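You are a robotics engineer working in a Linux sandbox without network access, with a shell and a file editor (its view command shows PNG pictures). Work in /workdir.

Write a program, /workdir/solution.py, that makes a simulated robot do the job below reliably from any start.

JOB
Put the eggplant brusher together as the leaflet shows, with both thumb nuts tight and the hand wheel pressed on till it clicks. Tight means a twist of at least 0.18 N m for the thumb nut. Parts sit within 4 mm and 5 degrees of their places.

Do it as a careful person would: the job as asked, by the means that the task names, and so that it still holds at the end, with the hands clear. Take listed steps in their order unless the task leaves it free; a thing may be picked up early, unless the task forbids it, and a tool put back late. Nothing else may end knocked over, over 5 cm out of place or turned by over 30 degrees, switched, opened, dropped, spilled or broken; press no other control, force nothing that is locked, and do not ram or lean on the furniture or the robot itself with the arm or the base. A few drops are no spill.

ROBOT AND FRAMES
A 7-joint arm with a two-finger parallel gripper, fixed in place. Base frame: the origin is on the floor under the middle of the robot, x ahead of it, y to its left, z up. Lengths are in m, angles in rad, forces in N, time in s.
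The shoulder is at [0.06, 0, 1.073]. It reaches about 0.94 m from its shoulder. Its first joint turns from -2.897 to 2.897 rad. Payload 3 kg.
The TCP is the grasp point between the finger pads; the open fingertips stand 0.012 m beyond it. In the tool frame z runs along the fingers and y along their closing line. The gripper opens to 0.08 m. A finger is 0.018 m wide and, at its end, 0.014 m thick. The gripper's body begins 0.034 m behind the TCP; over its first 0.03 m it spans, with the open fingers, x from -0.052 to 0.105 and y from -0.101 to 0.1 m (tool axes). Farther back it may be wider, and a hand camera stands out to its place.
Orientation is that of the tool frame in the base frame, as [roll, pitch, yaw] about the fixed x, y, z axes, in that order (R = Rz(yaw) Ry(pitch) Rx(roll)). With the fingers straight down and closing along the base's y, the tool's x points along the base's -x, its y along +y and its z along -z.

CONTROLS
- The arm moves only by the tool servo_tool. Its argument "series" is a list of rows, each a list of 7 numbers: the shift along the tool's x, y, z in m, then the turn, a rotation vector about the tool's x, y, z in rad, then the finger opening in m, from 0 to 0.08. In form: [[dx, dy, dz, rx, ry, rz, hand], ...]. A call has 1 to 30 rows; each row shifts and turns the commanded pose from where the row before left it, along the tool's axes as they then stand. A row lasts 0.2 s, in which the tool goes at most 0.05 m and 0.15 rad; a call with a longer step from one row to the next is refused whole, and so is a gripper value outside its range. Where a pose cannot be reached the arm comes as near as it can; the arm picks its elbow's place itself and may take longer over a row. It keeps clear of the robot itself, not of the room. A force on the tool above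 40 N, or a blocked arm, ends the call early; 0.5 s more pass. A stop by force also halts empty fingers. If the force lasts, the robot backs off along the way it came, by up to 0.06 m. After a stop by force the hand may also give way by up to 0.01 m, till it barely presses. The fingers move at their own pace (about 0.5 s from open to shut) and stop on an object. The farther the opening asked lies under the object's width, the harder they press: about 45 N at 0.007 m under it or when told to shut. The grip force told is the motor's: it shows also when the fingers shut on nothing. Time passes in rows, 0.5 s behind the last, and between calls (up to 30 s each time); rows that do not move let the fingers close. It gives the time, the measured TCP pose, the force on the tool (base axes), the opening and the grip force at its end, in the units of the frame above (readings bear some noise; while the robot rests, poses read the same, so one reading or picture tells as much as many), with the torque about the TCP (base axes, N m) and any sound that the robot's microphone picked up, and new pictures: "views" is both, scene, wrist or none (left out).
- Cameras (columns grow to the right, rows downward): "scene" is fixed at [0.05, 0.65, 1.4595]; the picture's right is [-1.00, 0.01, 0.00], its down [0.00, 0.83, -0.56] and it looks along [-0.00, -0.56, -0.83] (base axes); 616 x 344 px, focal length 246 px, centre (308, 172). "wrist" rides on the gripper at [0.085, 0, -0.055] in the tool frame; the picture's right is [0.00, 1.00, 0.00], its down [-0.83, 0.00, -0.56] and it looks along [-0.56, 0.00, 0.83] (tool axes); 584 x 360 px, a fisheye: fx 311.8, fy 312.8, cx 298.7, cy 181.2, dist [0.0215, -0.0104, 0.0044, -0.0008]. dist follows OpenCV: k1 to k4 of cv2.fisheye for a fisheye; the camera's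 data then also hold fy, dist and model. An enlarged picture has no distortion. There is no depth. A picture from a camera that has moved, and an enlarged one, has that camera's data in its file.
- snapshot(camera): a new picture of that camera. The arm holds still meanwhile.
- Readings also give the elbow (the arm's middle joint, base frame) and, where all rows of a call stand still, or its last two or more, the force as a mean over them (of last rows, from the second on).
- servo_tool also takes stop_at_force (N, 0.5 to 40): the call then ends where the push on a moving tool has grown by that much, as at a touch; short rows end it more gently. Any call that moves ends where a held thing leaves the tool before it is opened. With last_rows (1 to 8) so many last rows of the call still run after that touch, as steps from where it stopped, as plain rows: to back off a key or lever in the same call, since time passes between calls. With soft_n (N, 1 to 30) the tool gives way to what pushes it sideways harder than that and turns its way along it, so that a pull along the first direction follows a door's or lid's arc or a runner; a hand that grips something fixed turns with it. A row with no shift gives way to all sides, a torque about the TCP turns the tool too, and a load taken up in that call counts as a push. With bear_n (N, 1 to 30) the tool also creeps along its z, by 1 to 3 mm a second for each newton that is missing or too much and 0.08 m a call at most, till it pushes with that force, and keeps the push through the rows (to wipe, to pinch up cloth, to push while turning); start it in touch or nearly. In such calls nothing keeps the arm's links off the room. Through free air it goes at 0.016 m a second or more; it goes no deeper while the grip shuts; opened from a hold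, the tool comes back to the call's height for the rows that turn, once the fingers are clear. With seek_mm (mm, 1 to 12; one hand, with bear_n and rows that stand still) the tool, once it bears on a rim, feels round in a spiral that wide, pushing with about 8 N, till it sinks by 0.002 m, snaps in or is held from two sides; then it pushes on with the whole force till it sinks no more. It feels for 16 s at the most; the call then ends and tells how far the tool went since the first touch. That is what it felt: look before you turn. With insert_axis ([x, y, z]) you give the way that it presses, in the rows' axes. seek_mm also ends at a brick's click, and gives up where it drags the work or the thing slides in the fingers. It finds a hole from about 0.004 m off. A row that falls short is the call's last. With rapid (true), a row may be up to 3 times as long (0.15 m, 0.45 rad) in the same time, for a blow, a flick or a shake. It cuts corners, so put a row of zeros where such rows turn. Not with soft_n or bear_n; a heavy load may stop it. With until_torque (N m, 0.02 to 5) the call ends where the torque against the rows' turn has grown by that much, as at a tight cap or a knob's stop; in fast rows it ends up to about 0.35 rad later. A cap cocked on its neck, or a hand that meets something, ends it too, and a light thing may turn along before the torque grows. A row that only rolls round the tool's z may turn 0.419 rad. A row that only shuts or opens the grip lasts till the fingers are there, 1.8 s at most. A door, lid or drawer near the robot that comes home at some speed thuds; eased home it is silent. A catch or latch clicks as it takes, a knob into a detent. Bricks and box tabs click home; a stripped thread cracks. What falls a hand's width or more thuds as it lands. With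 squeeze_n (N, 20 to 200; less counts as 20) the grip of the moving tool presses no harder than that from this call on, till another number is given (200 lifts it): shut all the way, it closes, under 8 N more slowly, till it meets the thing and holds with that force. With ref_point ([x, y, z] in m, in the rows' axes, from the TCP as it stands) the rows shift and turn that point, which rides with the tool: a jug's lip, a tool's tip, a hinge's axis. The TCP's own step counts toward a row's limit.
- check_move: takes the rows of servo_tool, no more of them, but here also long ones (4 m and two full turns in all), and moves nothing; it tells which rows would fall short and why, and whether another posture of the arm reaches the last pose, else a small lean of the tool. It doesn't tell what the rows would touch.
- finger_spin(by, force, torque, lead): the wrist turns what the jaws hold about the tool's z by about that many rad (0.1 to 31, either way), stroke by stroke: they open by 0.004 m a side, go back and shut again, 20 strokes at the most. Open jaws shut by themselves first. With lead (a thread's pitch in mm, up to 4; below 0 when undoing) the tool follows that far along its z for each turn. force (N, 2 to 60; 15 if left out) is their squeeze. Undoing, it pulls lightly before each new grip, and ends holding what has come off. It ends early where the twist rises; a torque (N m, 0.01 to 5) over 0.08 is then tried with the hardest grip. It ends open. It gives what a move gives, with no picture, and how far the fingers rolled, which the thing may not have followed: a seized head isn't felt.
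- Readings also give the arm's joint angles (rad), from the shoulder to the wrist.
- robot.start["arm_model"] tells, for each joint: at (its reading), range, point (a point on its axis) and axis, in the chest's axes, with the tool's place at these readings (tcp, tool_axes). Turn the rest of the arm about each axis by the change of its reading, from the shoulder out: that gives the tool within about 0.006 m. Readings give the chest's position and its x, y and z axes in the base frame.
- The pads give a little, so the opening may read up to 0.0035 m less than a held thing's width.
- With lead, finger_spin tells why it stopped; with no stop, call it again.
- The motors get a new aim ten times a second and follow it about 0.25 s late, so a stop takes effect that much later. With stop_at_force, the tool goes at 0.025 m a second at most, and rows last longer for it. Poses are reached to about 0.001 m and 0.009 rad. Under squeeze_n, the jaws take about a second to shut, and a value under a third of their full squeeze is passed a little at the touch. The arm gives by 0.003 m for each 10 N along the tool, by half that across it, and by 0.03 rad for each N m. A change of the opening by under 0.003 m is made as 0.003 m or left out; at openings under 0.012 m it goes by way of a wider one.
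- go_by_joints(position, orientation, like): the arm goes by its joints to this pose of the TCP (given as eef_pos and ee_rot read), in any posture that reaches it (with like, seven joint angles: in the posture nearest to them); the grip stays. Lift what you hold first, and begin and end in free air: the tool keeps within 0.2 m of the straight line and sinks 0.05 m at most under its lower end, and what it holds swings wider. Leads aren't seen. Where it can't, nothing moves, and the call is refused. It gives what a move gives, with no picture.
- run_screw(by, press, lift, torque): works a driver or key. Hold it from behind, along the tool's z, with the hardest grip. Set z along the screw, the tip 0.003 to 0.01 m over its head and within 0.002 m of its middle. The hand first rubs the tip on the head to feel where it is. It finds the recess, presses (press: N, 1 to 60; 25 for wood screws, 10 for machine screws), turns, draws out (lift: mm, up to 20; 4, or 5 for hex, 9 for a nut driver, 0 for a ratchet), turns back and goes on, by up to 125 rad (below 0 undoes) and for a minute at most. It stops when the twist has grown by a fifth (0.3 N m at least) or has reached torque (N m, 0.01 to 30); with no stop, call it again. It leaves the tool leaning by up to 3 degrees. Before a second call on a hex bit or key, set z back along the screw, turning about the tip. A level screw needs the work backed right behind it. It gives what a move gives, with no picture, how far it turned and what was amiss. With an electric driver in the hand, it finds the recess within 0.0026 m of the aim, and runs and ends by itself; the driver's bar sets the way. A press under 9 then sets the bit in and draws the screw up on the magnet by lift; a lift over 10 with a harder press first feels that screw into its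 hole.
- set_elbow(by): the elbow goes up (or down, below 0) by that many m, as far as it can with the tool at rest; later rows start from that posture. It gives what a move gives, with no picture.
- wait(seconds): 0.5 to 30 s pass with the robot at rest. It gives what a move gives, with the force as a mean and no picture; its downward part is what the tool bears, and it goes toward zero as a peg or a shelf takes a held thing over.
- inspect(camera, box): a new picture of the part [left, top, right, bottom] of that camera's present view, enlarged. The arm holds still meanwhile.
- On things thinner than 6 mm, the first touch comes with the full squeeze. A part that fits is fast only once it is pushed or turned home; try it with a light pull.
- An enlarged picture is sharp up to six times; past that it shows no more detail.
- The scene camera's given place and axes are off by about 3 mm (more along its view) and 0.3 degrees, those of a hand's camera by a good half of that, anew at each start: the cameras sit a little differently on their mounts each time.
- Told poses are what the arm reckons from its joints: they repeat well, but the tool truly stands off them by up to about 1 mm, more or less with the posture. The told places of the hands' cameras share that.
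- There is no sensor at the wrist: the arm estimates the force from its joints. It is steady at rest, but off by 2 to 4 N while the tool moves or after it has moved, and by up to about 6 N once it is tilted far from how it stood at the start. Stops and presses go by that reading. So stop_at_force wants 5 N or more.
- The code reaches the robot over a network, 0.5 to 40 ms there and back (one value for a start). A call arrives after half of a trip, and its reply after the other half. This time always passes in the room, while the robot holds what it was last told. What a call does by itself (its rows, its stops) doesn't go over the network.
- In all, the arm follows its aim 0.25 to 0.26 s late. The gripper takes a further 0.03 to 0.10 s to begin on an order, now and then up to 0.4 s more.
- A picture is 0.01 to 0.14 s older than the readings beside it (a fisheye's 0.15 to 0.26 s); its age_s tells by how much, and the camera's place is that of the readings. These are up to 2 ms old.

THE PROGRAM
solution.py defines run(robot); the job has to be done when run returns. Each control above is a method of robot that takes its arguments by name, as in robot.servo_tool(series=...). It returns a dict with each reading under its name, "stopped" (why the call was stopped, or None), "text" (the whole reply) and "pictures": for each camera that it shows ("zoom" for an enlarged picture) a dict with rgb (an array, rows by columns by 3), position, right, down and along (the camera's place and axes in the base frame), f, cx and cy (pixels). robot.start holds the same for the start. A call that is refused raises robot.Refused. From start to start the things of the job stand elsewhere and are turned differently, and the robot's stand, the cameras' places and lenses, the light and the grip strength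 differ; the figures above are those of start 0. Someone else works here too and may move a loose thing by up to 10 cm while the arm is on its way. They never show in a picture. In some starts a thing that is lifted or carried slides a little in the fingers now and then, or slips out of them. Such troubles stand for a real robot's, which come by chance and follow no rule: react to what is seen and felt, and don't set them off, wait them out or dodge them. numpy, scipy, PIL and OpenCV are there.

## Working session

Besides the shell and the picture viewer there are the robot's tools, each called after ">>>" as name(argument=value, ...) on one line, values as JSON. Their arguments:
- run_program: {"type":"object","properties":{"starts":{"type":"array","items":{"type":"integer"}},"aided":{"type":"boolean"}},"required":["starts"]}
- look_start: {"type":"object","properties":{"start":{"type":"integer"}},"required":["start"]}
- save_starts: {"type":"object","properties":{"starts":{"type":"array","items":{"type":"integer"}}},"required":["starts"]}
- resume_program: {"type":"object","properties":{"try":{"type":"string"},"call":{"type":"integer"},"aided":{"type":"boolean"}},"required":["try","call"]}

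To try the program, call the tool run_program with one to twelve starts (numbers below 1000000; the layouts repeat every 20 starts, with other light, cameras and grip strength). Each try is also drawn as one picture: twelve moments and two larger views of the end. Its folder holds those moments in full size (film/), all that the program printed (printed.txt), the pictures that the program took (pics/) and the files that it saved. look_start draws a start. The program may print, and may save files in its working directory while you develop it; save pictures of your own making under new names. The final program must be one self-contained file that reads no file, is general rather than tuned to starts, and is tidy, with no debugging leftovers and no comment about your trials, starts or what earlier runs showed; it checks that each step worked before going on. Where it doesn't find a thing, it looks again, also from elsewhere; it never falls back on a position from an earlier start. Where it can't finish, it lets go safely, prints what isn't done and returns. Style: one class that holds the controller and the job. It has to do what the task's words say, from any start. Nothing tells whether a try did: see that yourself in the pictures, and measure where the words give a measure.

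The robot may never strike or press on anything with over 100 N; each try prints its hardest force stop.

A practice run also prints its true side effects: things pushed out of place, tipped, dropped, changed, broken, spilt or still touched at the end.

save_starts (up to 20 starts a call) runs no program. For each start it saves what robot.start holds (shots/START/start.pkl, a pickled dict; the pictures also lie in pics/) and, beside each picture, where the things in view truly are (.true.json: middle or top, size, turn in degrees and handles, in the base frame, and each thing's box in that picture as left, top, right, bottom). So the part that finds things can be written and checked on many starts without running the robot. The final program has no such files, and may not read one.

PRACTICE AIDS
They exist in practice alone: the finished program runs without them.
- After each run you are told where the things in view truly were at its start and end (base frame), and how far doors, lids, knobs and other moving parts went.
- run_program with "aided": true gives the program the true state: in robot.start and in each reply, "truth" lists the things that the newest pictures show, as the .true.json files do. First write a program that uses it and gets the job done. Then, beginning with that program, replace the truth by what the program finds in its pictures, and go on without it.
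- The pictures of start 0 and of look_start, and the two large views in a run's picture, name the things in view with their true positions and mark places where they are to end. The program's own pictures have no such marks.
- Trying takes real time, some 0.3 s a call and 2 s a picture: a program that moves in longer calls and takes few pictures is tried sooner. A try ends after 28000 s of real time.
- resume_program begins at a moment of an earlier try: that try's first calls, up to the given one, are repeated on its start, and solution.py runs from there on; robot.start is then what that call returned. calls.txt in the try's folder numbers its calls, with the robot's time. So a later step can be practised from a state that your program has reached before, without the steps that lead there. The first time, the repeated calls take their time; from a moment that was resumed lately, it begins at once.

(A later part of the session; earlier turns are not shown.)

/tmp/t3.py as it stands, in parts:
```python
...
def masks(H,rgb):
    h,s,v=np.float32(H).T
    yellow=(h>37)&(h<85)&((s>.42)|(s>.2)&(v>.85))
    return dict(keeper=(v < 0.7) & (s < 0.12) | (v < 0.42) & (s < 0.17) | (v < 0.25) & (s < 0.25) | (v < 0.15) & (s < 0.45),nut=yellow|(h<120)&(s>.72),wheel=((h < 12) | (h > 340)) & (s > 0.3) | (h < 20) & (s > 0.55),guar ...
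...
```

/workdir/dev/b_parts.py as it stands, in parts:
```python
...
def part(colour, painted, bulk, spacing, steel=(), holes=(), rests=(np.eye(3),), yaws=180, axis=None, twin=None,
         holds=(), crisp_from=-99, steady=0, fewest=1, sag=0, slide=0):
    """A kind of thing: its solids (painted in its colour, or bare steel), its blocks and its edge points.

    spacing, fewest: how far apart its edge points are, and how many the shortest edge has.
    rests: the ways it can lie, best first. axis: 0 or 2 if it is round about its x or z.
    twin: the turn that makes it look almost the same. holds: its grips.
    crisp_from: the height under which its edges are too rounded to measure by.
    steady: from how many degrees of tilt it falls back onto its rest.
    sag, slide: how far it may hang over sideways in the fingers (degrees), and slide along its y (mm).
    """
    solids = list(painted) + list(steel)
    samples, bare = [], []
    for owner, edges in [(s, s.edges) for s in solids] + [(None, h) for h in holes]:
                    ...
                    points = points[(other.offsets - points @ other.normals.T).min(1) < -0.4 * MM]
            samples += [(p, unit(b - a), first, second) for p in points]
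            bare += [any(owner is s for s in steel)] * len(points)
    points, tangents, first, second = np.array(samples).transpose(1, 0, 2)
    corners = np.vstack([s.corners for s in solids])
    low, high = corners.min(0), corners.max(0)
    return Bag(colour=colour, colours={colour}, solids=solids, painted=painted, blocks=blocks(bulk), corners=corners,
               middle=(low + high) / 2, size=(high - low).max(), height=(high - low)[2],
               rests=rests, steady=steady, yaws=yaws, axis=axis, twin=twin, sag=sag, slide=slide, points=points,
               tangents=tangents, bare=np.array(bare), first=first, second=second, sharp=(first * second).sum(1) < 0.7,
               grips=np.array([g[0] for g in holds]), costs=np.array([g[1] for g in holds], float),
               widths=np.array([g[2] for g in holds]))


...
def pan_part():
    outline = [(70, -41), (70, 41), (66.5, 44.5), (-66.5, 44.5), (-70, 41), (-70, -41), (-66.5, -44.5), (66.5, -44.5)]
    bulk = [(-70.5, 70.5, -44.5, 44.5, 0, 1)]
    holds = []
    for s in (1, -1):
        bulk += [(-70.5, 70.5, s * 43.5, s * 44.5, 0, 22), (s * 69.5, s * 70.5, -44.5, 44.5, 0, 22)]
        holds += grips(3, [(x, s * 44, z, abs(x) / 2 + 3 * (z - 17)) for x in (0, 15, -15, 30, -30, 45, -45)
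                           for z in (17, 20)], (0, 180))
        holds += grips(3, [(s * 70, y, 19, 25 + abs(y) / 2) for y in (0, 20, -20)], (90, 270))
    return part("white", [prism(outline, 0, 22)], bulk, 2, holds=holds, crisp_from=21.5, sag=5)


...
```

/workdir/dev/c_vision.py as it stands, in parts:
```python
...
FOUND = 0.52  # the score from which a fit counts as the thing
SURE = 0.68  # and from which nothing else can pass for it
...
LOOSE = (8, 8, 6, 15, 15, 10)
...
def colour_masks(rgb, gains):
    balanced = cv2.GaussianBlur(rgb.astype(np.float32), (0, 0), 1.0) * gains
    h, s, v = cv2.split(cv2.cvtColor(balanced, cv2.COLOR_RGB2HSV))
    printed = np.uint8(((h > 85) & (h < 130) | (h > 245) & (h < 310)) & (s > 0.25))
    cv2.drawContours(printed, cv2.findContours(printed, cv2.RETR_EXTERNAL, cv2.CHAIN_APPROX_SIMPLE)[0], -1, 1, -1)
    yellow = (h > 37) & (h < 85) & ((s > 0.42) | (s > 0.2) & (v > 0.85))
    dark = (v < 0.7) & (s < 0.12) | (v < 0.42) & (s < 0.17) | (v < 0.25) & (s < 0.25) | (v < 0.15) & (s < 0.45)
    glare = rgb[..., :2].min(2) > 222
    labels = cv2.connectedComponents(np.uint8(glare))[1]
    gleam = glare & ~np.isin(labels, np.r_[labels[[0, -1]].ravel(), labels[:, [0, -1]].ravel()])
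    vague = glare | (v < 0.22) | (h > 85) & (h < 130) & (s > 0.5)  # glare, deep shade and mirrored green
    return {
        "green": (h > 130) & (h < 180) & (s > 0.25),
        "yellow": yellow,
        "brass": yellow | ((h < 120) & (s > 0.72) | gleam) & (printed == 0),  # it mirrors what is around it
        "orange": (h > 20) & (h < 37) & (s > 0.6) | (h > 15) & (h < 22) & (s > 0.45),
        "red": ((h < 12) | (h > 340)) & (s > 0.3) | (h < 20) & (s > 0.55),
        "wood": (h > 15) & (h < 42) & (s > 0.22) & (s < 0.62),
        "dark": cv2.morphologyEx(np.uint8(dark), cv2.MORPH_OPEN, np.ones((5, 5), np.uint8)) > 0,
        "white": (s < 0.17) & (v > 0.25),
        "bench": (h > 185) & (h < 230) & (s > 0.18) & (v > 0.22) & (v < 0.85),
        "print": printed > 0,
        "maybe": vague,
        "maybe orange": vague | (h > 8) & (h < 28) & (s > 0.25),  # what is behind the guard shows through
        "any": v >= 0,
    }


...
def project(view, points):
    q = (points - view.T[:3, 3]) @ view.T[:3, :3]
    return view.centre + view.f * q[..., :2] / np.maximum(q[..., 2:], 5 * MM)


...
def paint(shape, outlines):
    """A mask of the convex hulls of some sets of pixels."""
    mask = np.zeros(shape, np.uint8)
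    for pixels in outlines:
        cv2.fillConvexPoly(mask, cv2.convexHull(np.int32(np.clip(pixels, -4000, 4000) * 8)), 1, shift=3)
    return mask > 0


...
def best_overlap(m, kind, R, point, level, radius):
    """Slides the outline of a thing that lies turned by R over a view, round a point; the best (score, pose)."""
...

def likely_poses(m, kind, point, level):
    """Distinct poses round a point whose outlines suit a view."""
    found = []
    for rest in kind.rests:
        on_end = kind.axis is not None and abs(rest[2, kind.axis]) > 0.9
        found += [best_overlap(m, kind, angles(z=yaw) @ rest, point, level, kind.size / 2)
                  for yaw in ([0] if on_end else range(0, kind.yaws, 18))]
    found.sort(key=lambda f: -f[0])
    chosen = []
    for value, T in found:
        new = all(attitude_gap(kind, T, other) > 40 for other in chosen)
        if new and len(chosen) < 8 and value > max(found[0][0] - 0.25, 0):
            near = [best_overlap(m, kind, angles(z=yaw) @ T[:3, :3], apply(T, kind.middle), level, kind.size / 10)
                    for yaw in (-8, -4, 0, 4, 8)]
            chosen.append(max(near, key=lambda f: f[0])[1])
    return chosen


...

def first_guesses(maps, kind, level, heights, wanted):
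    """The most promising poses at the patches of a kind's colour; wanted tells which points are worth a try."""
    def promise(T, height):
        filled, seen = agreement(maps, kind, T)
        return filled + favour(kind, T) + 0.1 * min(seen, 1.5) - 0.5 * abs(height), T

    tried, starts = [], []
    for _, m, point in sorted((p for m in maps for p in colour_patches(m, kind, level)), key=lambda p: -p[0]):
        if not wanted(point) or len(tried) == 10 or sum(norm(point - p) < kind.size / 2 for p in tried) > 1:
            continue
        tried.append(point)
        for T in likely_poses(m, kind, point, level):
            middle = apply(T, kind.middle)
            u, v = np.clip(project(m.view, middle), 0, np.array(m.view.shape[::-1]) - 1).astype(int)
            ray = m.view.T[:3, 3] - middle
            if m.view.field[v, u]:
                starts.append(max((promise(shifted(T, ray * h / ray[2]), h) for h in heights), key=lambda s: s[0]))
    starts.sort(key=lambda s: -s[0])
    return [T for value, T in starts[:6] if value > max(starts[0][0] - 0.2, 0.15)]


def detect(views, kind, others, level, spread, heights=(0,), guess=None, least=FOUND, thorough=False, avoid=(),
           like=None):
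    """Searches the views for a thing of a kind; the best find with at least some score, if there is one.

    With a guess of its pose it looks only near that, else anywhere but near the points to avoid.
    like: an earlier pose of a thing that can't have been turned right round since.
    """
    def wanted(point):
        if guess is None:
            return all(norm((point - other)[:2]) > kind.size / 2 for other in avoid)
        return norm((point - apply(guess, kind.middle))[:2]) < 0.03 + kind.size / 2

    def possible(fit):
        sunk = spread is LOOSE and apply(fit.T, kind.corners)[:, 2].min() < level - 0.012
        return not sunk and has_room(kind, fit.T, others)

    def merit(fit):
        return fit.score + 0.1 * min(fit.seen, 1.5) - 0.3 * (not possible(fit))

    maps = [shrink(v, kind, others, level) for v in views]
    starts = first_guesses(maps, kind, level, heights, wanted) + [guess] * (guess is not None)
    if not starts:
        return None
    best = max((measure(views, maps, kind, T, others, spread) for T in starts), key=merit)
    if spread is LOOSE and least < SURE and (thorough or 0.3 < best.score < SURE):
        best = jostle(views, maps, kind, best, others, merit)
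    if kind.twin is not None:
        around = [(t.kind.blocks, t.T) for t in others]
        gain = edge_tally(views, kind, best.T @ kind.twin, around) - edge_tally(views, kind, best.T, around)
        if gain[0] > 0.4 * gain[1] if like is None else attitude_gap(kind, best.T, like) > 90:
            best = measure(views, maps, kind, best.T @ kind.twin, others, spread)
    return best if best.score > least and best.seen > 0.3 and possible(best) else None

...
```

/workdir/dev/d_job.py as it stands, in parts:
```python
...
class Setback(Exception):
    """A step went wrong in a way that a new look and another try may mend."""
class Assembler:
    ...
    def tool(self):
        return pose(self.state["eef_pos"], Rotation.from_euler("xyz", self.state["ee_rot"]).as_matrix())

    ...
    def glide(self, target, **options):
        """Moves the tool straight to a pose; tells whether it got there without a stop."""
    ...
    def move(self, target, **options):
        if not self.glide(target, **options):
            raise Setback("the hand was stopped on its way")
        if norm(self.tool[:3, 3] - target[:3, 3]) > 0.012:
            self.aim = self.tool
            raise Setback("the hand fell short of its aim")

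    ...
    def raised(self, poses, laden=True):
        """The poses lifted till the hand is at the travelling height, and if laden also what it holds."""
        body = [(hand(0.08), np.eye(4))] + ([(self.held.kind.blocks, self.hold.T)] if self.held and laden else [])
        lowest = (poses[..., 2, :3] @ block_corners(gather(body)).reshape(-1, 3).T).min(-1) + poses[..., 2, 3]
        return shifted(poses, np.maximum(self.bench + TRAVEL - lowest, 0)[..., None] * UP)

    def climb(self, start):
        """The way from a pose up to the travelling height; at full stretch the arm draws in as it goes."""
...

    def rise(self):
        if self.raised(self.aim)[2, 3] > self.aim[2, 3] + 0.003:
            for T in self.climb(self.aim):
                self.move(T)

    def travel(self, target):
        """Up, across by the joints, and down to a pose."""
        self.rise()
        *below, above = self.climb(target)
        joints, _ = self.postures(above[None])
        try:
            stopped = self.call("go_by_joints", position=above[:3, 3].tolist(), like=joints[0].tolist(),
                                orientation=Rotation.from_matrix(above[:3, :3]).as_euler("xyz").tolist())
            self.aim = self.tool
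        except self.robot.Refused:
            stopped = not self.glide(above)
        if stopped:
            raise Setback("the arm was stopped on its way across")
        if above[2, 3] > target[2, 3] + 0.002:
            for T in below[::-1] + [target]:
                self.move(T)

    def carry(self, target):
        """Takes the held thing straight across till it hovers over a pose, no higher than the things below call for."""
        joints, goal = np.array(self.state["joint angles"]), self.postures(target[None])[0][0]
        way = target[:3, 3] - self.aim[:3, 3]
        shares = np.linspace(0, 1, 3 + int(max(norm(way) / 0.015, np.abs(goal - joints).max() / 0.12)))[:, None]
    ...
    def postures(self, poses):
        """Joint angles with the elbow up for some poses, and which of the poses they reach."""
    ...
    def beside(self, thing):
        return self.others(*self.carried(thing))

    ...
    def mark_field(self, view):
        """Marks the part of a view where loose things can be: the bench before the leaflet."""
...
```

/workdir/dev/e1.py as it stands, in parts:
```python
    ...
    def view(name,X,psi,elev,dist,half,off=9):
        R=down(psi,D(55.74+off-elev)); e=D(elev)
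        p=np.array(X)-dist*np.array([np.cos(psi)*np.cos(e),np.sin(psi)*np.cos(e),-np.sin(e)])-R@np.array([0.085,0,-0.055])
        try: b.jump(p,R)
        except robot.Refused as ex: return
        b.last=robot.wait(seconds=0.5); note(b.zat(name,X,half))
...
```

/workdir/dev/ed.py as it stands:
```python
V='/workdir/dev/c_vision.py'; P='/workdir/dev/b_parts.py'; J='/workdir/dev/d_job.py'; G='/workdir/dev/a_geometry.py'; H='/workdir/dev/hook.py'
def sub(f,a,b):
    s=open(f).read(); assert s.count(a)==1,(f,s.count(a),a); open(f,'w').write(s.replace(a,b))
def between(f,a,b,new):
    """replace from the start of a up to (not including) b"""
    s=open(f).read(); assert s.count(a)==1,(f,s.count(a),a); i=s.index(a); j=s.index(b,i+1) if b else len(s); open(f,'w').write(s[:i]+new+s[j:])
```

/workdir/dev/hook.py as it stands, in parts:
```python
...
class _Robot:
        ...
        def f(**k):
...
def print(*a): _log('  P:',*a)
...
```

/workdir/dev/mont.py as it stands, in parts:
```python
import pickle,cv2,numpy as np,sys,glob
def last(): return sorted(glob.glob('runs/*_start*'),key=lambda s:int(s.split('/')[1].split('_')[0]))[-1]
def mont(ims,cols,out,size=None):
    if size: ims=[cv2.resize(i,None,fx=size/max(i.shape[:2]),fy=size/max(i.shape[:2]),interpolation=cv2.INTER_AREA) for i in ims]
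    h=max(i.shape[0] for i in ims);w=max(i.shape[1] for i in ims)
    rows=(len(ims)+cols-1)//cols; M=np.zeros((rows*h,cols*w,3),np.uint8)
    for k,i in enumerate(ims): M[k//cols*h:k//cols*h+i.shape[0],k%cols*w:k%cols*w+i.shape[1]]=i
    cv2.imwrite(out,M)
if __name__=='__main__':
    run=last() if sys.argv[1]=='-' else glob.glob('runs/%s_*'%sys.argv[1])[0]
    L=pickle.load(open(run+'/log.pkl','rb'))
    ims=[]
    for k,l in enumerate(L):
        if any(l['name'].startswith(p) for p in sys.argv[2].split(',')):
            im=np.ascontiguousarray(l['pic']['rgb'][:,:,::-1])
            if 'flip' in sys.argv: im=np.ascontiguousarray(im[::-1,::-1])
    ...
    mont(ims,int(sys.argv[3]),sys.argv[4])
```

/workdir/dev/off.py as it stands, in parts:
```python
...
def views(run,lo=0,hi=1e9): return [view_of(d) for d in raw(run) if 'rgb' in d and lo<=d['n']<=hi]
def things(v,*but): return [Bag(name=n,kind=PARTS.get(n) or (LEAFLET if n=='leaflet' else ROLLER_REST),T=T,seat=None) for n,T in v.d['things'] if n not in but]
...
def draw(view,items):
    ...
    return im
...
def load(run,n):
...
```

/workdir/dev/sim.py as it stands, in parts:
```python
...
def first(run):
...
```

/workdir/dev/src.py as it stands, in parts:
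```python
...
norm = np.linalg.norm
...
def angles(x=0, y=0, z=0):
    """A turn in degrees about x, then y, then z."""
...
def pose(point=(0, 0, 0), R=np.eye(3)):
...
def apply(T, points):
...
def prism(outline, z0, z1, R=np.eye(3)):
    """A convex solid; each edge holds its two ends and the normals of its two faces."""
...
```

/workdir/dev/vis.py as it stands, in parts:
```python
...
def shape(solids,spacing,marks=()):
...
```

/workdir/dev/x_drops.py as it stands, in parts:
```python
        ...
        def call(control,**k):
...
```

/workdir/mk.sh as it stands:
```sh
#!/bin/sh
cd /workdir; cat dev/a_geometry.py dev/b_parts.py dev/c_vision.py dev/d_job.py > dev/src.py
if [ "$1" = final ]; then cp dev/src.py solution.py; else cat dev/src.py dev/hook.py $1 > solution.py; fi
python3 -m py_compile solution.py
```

View /workdir/v/a.png

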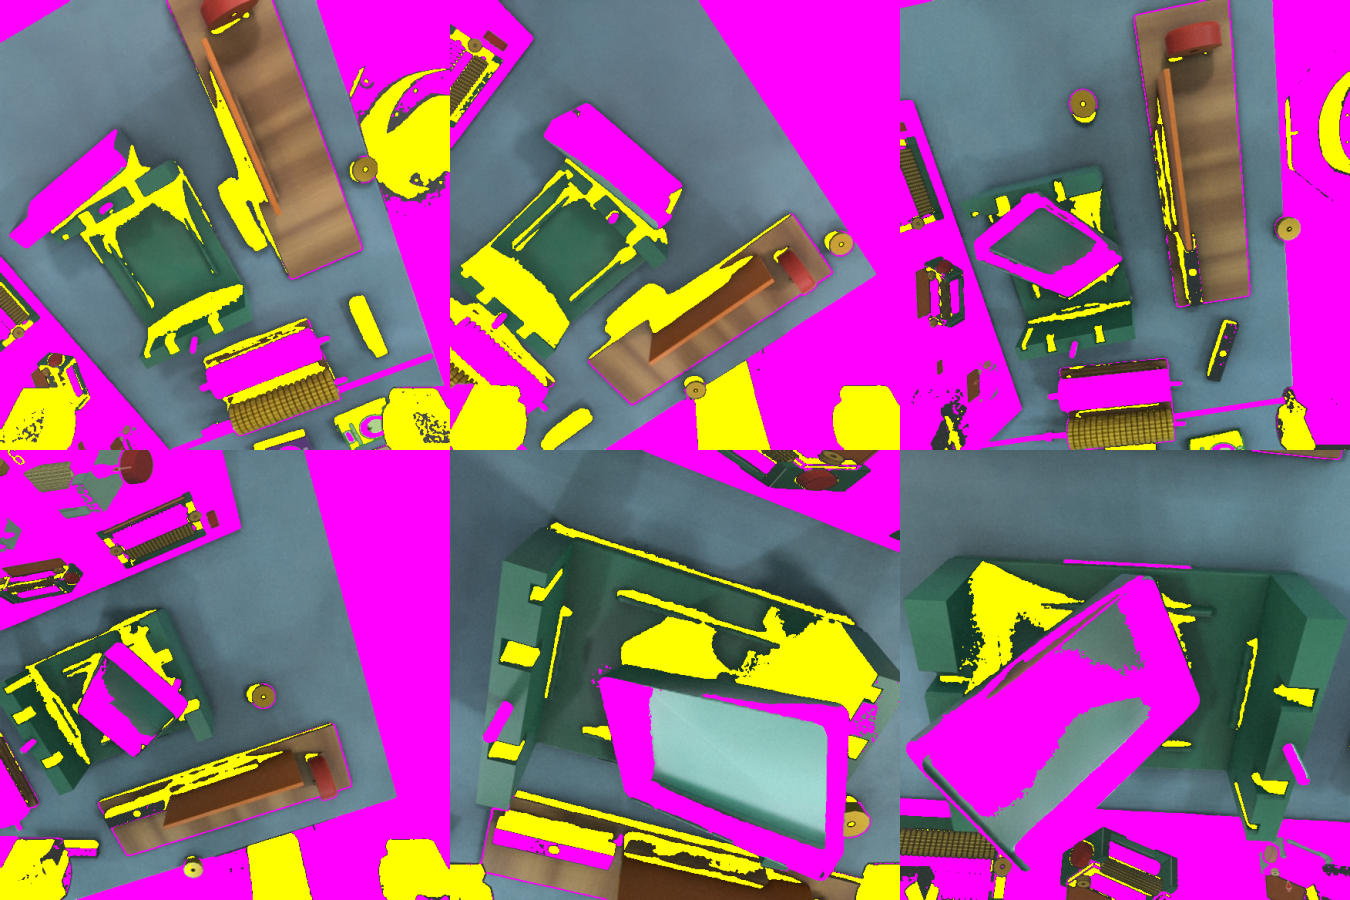

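```bash
cd /workdir && export OMP_NUM_THREADS=1 && cp dev/c_vision.py /tmp/c_vision_054.py && cp dev/b_parts.py /tmp/b_parts_054.py && cp dev/d_job.py /tmp/d_job_056.py && python3 - <<'E'
exec(open('dev/ed.py').read())
sub(V,'''        "maybe orange":''','''        "maybe white": vague | (h > 130) & (h < 195) & (s < 0.45),  # the steel pan mirrors the frame
        "maybe orange":''')
sub(V,'''def likely_poses(m, kind, point, level):
    """Distinct poses round a point whose outlines suit a view."""
    found = []
    for rest in kind.rests:
        on_end = kind.axis is not None and abs(rest[2, kind.axis]) > 0.9
        found += [best_overlap(m, kind, angles(z=yaw) @ rest, point, level, kind.size / 2)
                  for yaw in ([0] if on_end else range(0, kind.yaws, 18))]
''','''def likely_poses(m, kind, point, level, fallen):
    """Distinct poses round a point whose outlines suit a view."""
    found = []
    for rest in kind.rests + kind.props * fallen:
        on_end = kind.axis is not None and abs(rest[2, kind.axis]) > 0.9
        found += [best_overlap(m, kind, angles(z=yaw) @ rest, point, level, kind.size / 2)
                  for yaw in ([0] if on_end else range(0, kind.yaws, 18))]
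''')
sub(V,"def first_guesses(maps, kind, level, heights, wanted):","def first_guesses(maps, kind, level, heights, wanted, fallen):")
sub(V,"likely_poses(m, kind, point, level):\n            middle","likely_poses(m, kind, point, level, fallen):\n            middle")
sub(V,"first_guesses(maps, kind, level, heights, wanted) +","first_guesses(maps, kind, level, heights, wanted, fallen) +")
sub(V,"least=FOUND, thorough=False,","least=FOUND, fallen=False,")
sub(V,"(thorough or 0.3","(fallen or 0.3")
sub(V,"    like: an earlier pose of a thing that can't","    fallen: it may lie at any slant. like: an earlier pose of a thing that can't")
sub(P,"holds=(), crisp_from=-99,","props=(), holds=(), crisp_from=-99,")
sub(P,"    rests: the ways it can lie, best first. axis:","    rests: the ways it can lie, best first. props: ways it may lean on something after a fall.\n    axis:")
sub(P,"rests=rests, steady=steady, yaws=yaws, axis=axis, twin=twin, sag=sag, slide=slide, points=points,\n               tangents=tangents, bare","rests=rests, props=props, steady=steady, yaws=yaws, axis=axis, twin=twin, sag=sag, slide=slide,\n               points=points, tangents=tangents, bare")
sub(P,"bare=np.array(bare), first=first, second=second, sharp=(first * second).sum(1) < 0.7,\n               grips=np.array([g[0] for g in holds]), costs=np.array([g[1] for g in holds], float),\n               widths=np.array([g[2] for g in holds]))","bare=np.array(bare), first=first, second=second,\n               sharp=(first * second).sum(1) < 0.7, grips=np.array([g[0] for g in holds]),\n               costs=np.array([g[1] for g in holds], float), widths=np.array([g[2] for g in holds]))")
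sub(P,'''    return part("white", [prism(outline, 0, 22)], bulk, 2, holds=holds, crisp_from=21.5, sag=5)''','''    props = tuple(angles(s * x, s * y) for x, y in ((35, 0), (75, 0), (0, 30), (25, 25), (25, -25)) for s in (1, -1))
    return part("white", [prism(outline, 0, 22)], bulk, 2, props=props, holds=holds, crisp_from=21.5, sag=5)''')
E
cat > dev/pan_t.py <<'E'
exec(open('/workdir/dev/off.py').read())
def prep(run,n,lo,hi):
    a=load(run,n); vs=views(run,lo,hi)
    for v in vs: a.mark_field(v)
    return a,vs
def trial(run,n,lo,hi,ims):
    a,vs=prep(run,n,lo,hi); pan=a.things[6]; tr=vs[0].d['truth']['dirt pan'][0]
    for least in (SURE,FOUND):
        t0=time.time(); f=detect(vs,pan.kind,a.beside(pan),a.bench,LOOSE,np.arange(0,.1,.004),None,least,True)
        if f: break
    if not f: print(run,lo,hi,'none'); return
    print(run,lo,hi,'least',least,'score %.2f f%.2f q%.2f seen %.1f'%(f.score,f.filled,f.quality,f.seen),'err',np.round((apply(f.T,pan.kind.middle)-tr['centre'])*1000),'tilt %.0f/%.0f'%(np.degrees(np.arccos(f.T[2,2])),tr['tilt']),'%.0fs'%(time.time()-t0),flush=True)
    v=min(vs,key=lambda v:norm(project(v,f.T[:3,3])-v.centre)); ims.append(draw(v,[(pan.kind,f.T,(255,0,255))]))
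if __name__=='__main__':
    ims=[]
    for a in [('056_start382',55,56,65),('056_start382',55,56,71),('056_start382',55,84,93),('056_start382',55,112,121),('056_start397',52,53,62),('056_start397',52,53,68),('056_start397',52,81,90),('056_start397',52,98,107),('056_start397',52,129,138),('056_start397',52,91,97)]: trial(*a,ims)
    mont(ims,5,'/workdir/v/a.png',360)
E
python3 dev/pan_t.py
```

```text
056_start382 56 65 least 0.68 score 0.82 f0.76 q0.88 seen 1.9 err [-2. -0.  0.] tilt 76/75 6s
056_start382 56 71 least 0.68 score 0.84 f0.79 q0.88 seen 3.0 err [-1.  1. -2.] tilt 75/75 7s
056_start382 84 93 least 0.68 score 0.91 f0.89 q0.93 seen 1.8 err [-1.  0. -1.] tilt 75/75 7s
056_start382 112 121 least 0.68 score 0.84 f0.72 q0.97 seen 1.6 err [-0.  1. -1.] tilt 76/75 7s
056_start397 53 62 least 0.52 score 0.88 f0.91 q0.85 seen 1.3 err [ 2. -1. -2.] tilt 38/39 8s
056_start397 53 68 least 0.52 score 0.93 f0.93 q0.93 seen 2.5 err [ 0. -1. -3.] tilt 40/39 7s
056_start397 81 90 least 0.52 score 0.73 f0.91 q0.45 seen 0.9 err [-12.  20. -57.] tilt 8/39 10s
056_start397 98 107 least 0.52 score 0.91 f0.94 q0.88 seen 1.3 err [ 0. -0. -1.] tilt 39/39 10s
056_start397 129 138 least 0.52 score 0.66 f0.87 q0.45 seen 1.0 err [-38. -14.   4.] tilt 46/39 13s
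056_start397 91 97 least 0.52 score 0.54 f0.73 q0.25 seen 0.7 err [-10.  15. -36.] tilt 18/39 13s
```

View /workdir/v/a.png

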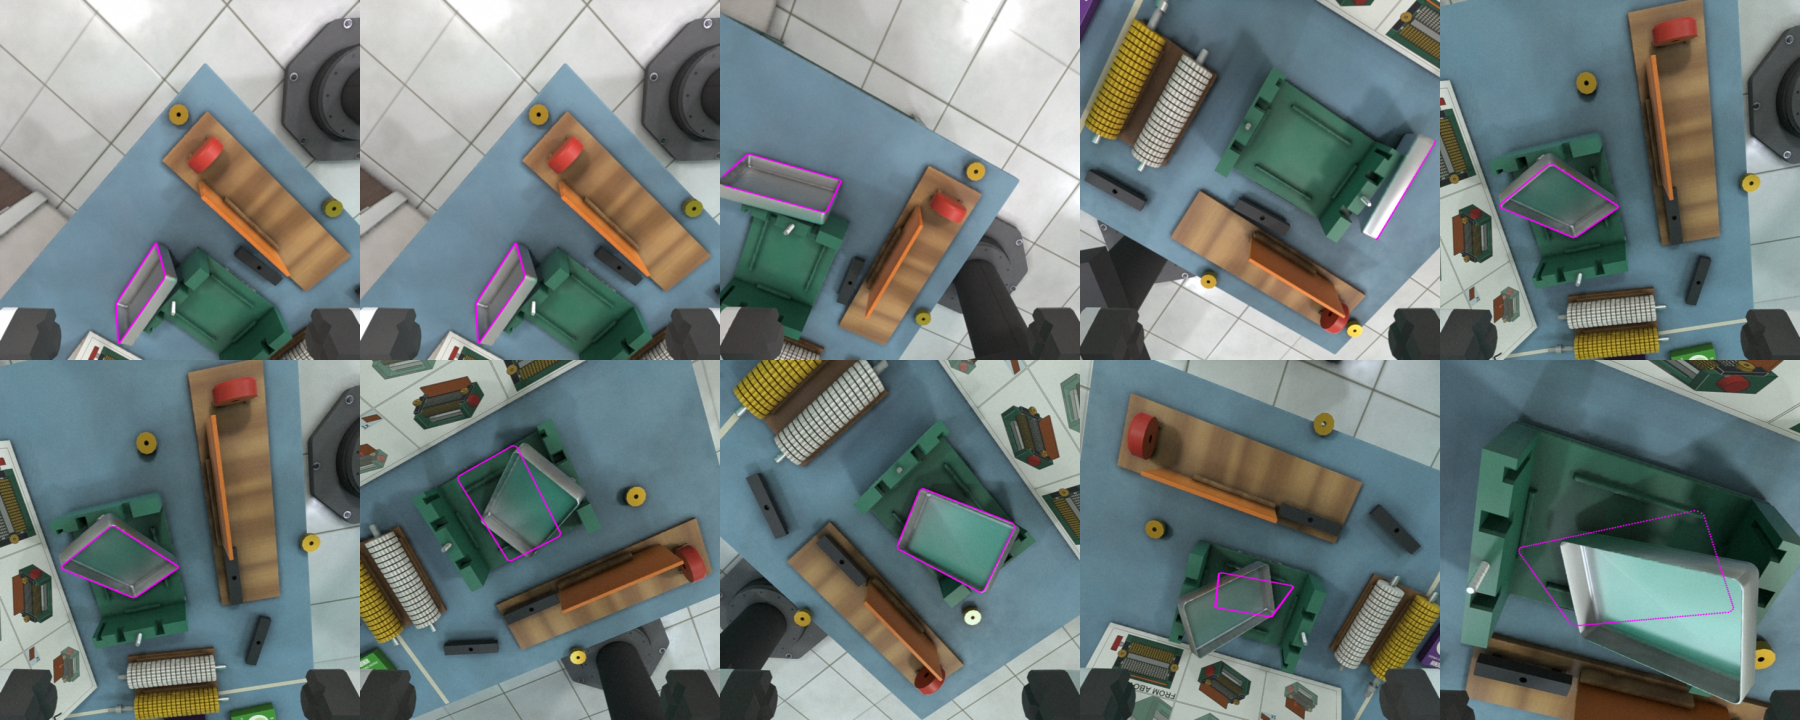

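```bash
cd /workdir && export OMP_NUM_THREADS=1 && python3 - <<'E'
exec(open('dev/ed.py').read())
sub(V,'''        "maybe white": vague | (h > 130) & (h < 195) & (s < 0.45),  # the steel pan mirrors the frame
''','')
sub(V,'''    vague = glare''','''    pale = (s < 0.17) & (v > 0.25)
    amid_pale = cv2.morphologyEx(np.uint8(pale), cv2.MORPH_CLOSE, np.ones((len(rgb) // 8 * 2 + 1,) * 2, np.uint8)) > 0
    vague = glare''')
sub(V,'''        "white": (s < 0.17) & (v > 0.25),''','''        "white": pale | amid_pale & (h > 130) & (h < 195) & (s < 0.4),  # the steel pan mirrors the frame''')
E
python3 dev/pan_t.py; python3 - <<'E'
exec(open('dev/off.py').read())
b=views('056_start397',52,138)
ims=[]
for v in [b[1],b[3],b[10],b[12],b[13],b[15],b[-2],b[-3]]:
    im=np.ascontiguousarray(v.rgb[:,:,::-1]).copy()
    im[v.masks['white']]=(255,0,255); im[v.masks['maybe']&~v.masks['white']]=(0,255,255)
    ims.append(im)
mont(ims,4,'v/a.png',360)
E
```

```text
056_start382 56 65 least 0.68 score 0.79 f0.70 q0.88 seen 2.0 err [-2. -0.  0.] tilt 76/75 7s
056_start382 56 71 least 0.68 score 0.81 f0.74 q0.88 seen 3.2 err [-1.  1. -2.] tilt 75/75 7s
056_start382 84 93 least 0.68 score 0.89 f0.84 q0.93 seen 1.9 err [-1.  0. -1.] tilt 75/75 7s
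056_start382 112 121 least 0.68 score 0.81 f0.65 q0.97 seen 1.8 err [-0.  1. -1.] tilt 76/75 8s
056_start397 53 62 least 0.52 score 0.68 f0.75 q0.51 seen 1.4 err [ -9.  23. -50.] tilt 4/39 16s
056_start397 53 68 least 0.52 score 0.90 f0.90 q0.89 seen 3.1 err [ 0. -2. -1.] tilt 40/39 12s
056_start397 81 90 least 0.68 score 0.69 f0.85 q0.43 seen 1.3 err [-13.  23. -55.] tilt 3/39 7s
056_start397 98 107 least 0.52 score 0.63 f0.78 q0.38 seen 1.3 err [ -9.  14. -18.] tilt 13/39 15s
056_start397 129 138 least 0.68 score 0.91 f0.91 q0.91 seen 2.0 err [-1. -2. -0.] tilt 40/39 9s
056_start397 91 97 least 0.52 score 0.87 f0.86 q0.89 seen 1.7 err [ 0. -1. -1.] tilt 39/39 13s
```

View /workdir/v/a.png

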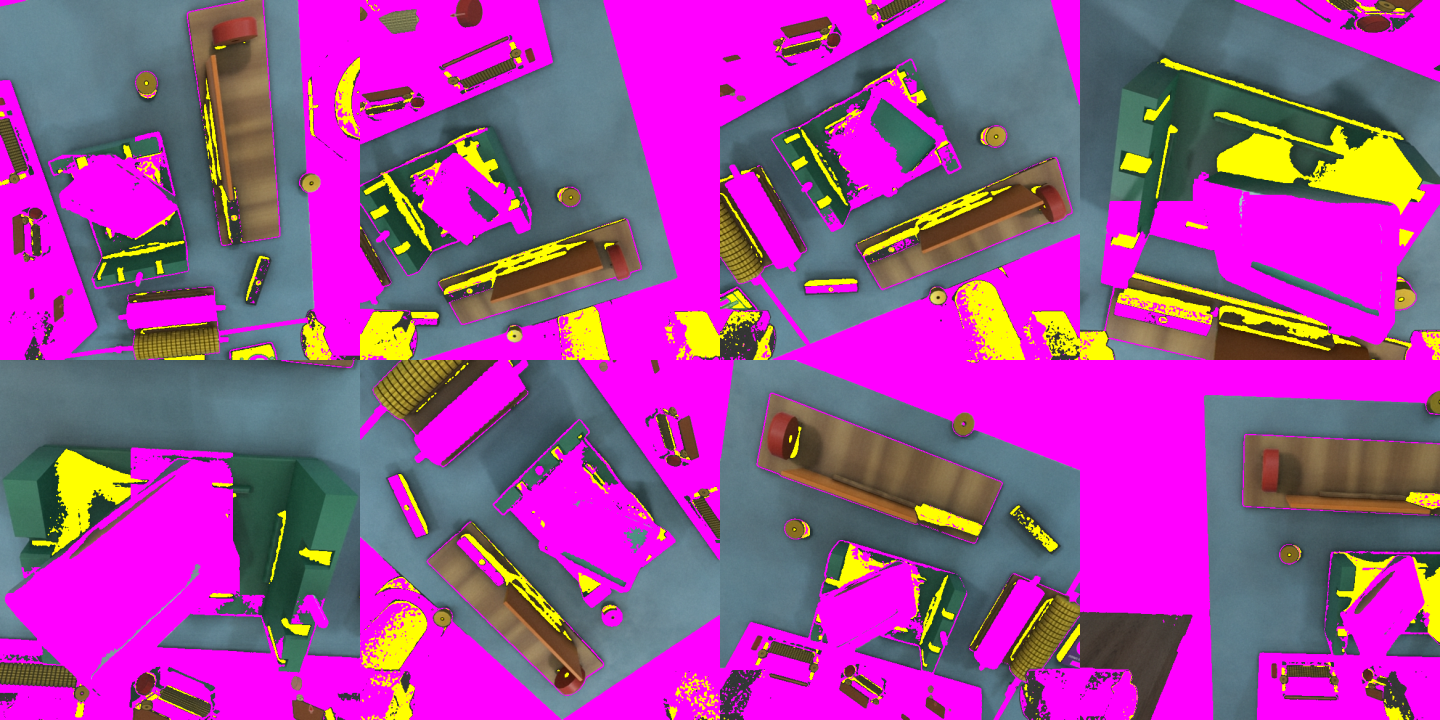

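```bash
cd /workdir && export OMP_NUM_THREADS=1 && python3 - <<'E'
exec(open('dev/ed.py').read())
sub(V,'''    amid_pale = cv2.morphologyEx(np.uint8(pale), cv2.MORPH_CLOSE, np.ones((len(rgb) // 8 * 2 + 1,) * 2, np.uint8)) > 0
''','''    rims = cv2.findContours(cv2.medianBlur(np.uint8(pale), 5), cv2.RETR_LIST, cv2.CHAIN_APPROX_SIMPLE)[0]
    amid_pale = paint(pale.shape, [rim for rim in rims if np.ptp(rim, axis=0).prod() < 0.5 * pale.size
                                   and 0 < rim.min() and (rim < np.array(pale.shape[::-1]) - 1).all()])
''')
sub(V,"(h > 130) & (h < 195) & (s < 0.4),","(h > 130) & (h < 195),")
E
python3 dev/pan_t.py; python3 - <<'E'
exec(open('dev/off.py').read())
b=views('056_start397',52,138)
ims=[]
for v in [b[1],b[3],b[10],b[12],b[13],b[15],b[-2],b[-3]]:
    im=np.ascontiguousarray(v.rgb[:,:,::-1]).copy()
    im[v.masks['white']]=(255,0,255); im[v.masks['maybe']&~v.masks['white']]=(0,255,255)
    ims.append(im)
mont(ims,4,'v/a.png',360)
E
```

```text
056_start382 56 65 least 0.68 score 0.82 f0.75 q0.88 seen 1.9 err [-2. -0.  0.] tilt 76/75 6s
056_start382 56 71 least 0.68 score 0.83 f0.77 q0.88 seen 3.1 err [-1.  1. -2.] tilt 75/75 4s
056_start382 84 93 least 0.68 score 0.90 f0.86 q0.93 seen 1.9 err [-1.  0. -1.] tilt 75/75 8s
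056_start382 112 121 least 0.68 score 0.80 f0.63 q0.97 seen 1.8 err [-0.  1. -1.] tilt 76/75 7s
056_start397 53 62 least 0.52 score 0.65 f0.77 q0.43 seen 1.2 err [-12.  24. -55.] tilt 6/39 8s
056_start397 53 68 least 0.52 score 0.88 f0.88 q0.87 seen 2.8 err [ 0. -2. -1.] tilt 40/39 6s
056_start397 81 90 least 0.52 score 0.63 f0.81 q0.34 seen 1.1 err [-10.  17. -58.] tilt 1/39 9s
056_start397 98 107 least 0.52 score 0.89 f0.93 q0.85 seen 1.5 err [ 0. -0. -1.] tilt 39/39 4s
056_start397 129 138 least 0.52 score 0.91 f0.91 q0.91 seen 1.7 err [-0. -1. -0.] tilt 40/39 4s
056_start397 91 97 least 0.52 score 0.89 f0.93 q0.85 seen 1.7 err [-0. -1. -2.] tilt 40/39 4s
```

View /workdir/v/a.png

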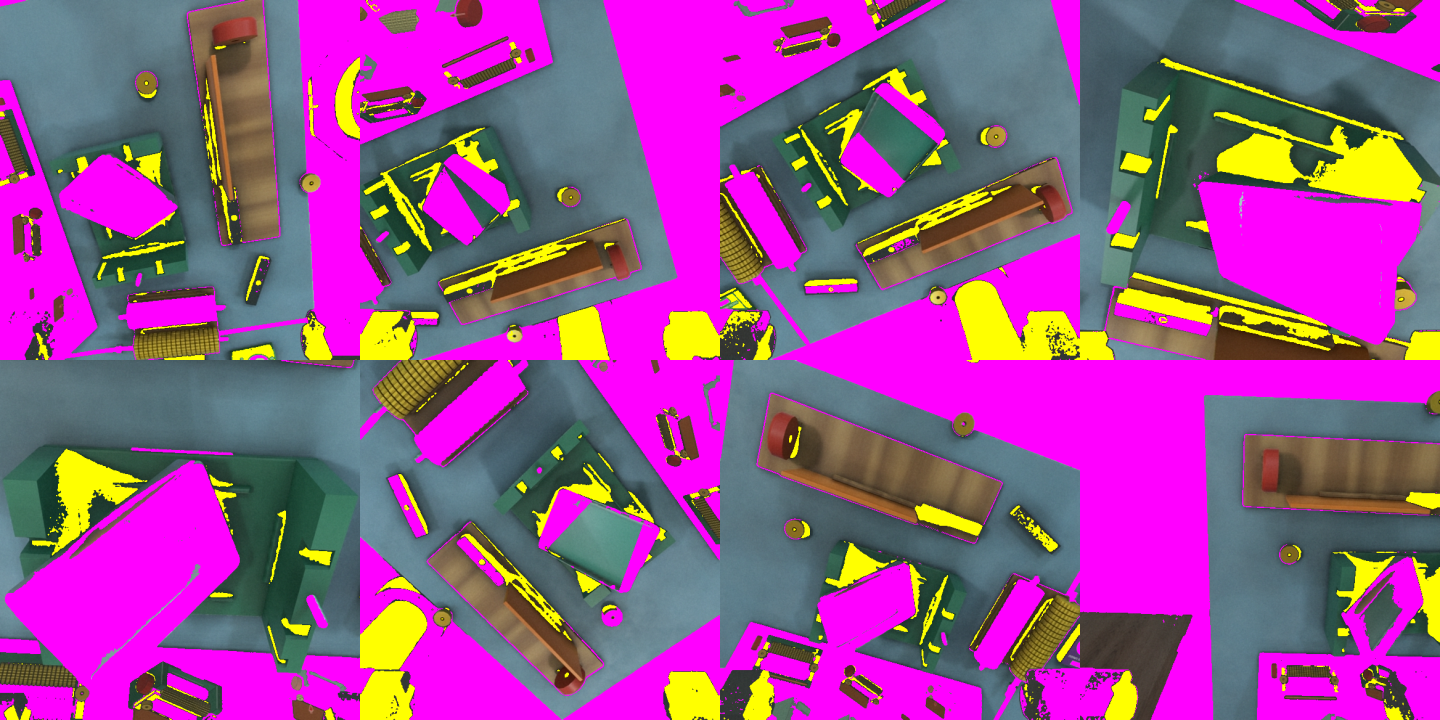

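```bash
cd /workdir && export OMP_NUM_THREADS=1 && python3 - <<'E'
exec(open('dev/ed.py').read())
sub(J,'''    def rise(self):
        if self.raised(self.aim)[2, 3] > self.aim[2, 3] + 0.003:
            for T in self.climb(self.aim):
                self.move(T)

    def travel(self, target):
        """Up, across by the joints, and down to a pose."""
        self.rise()
        *below, above = self.climb(target)
        joints, _ = self.postures(above[None])
        try:
            stopped = self.call("go_by_joints", position=above[:3, 3].tolist(), like=joints[0].tolist(),
                                orientation=Rotation.from_matrix(above[:3, :3]).as_euler("xyz").tolist())
            self.aim = self.tool
        except self.robot.Refused:
            stopped = not self.glide(above)
        if stopped:
            raise Setback("the arm was stopped on its way across")
''','''    def rise(self):
        """Up to the travelling height; if a joint is at its end, the hand leans less and goes there by the joints."""
        if self.raised(self.aim)[2, 3] > self.aim[2, 3] + 0.003:
            for T in self.climb(self.aim):
                if not self.glide(T):
                    raise Setback("the hand was stopped on its way up")
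            if self.tool[2, 3] < self.aim[2, 3] - 0.012:
                self.swing_to(self.aim)

    def swing_to(self, target):
        joints, _ = self.postures(target[None])
        try:
            stopped = self.call("go_by_joints", position=target[:3, 3].tolist(), like=joints[0].tolist(),
                                orientation=Rotation.from_matrix(target[:3, :3]).as_euler("xyz").tolist())
            self.aim = self.tool
        except self.robot.Refused:
            stopped = not self.glide(target)
        if stopped:
            raise Setback("the arm was stopped on its way across")

    def travel(self, target):
        """Up, across by the joints, and down to a pose."""
        self.rise()
        *below, above = self.climb(target)
        self.swing_to(above)
''')
sub(J,'''"""Up to the travelling height; if a joint is at its end, the hand leans less and goes there by the joints."""''','''"""Up to the travelling height; an arm that falls short of it changes its posture."""''')
E
cat > dev/x_pan.py <<'E'
exec(open('/workdir/dev/x_drops.py').read()) if False else None
E
(cat dev/x_drops.py; echo "CHANCE['pan']=1
Assembler.open_seats=property(lambda s:[x for x in SEATS[:1] if not any(t.seat is x for t in s.things)])") > dev/x_pan.py; ./mk.sh dev/x_pan.py; python3 dev/sim3.py 0 1 3 4 5 8 11 12 14 2>&1 | cut -c1-200
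```

```text
0 1 r0.764 moved 32/13 ['splash guard(t0): shift[ -9. -31.]/13 ok1']
0 3 r0.731 moved 0/0 []
0 4 r0.747 moved 17/8 ['splash guard(t0): shift[ -3. -17.]/-8 ok0']
0 5 r0.686 moved 58/5 ['left keeper(t0): shift[51. 27.]/5 aside269 ok60']
0 8 r0.730 moved 0/0 []
0 11 r0.675 moved 20/0 ['left thumb nut(t0): shift[-16.  11.]/0 aside72 ok0']
0 12 r0.759 moved 0/0 []
0 14 r0.628 moved 0/0 []
```

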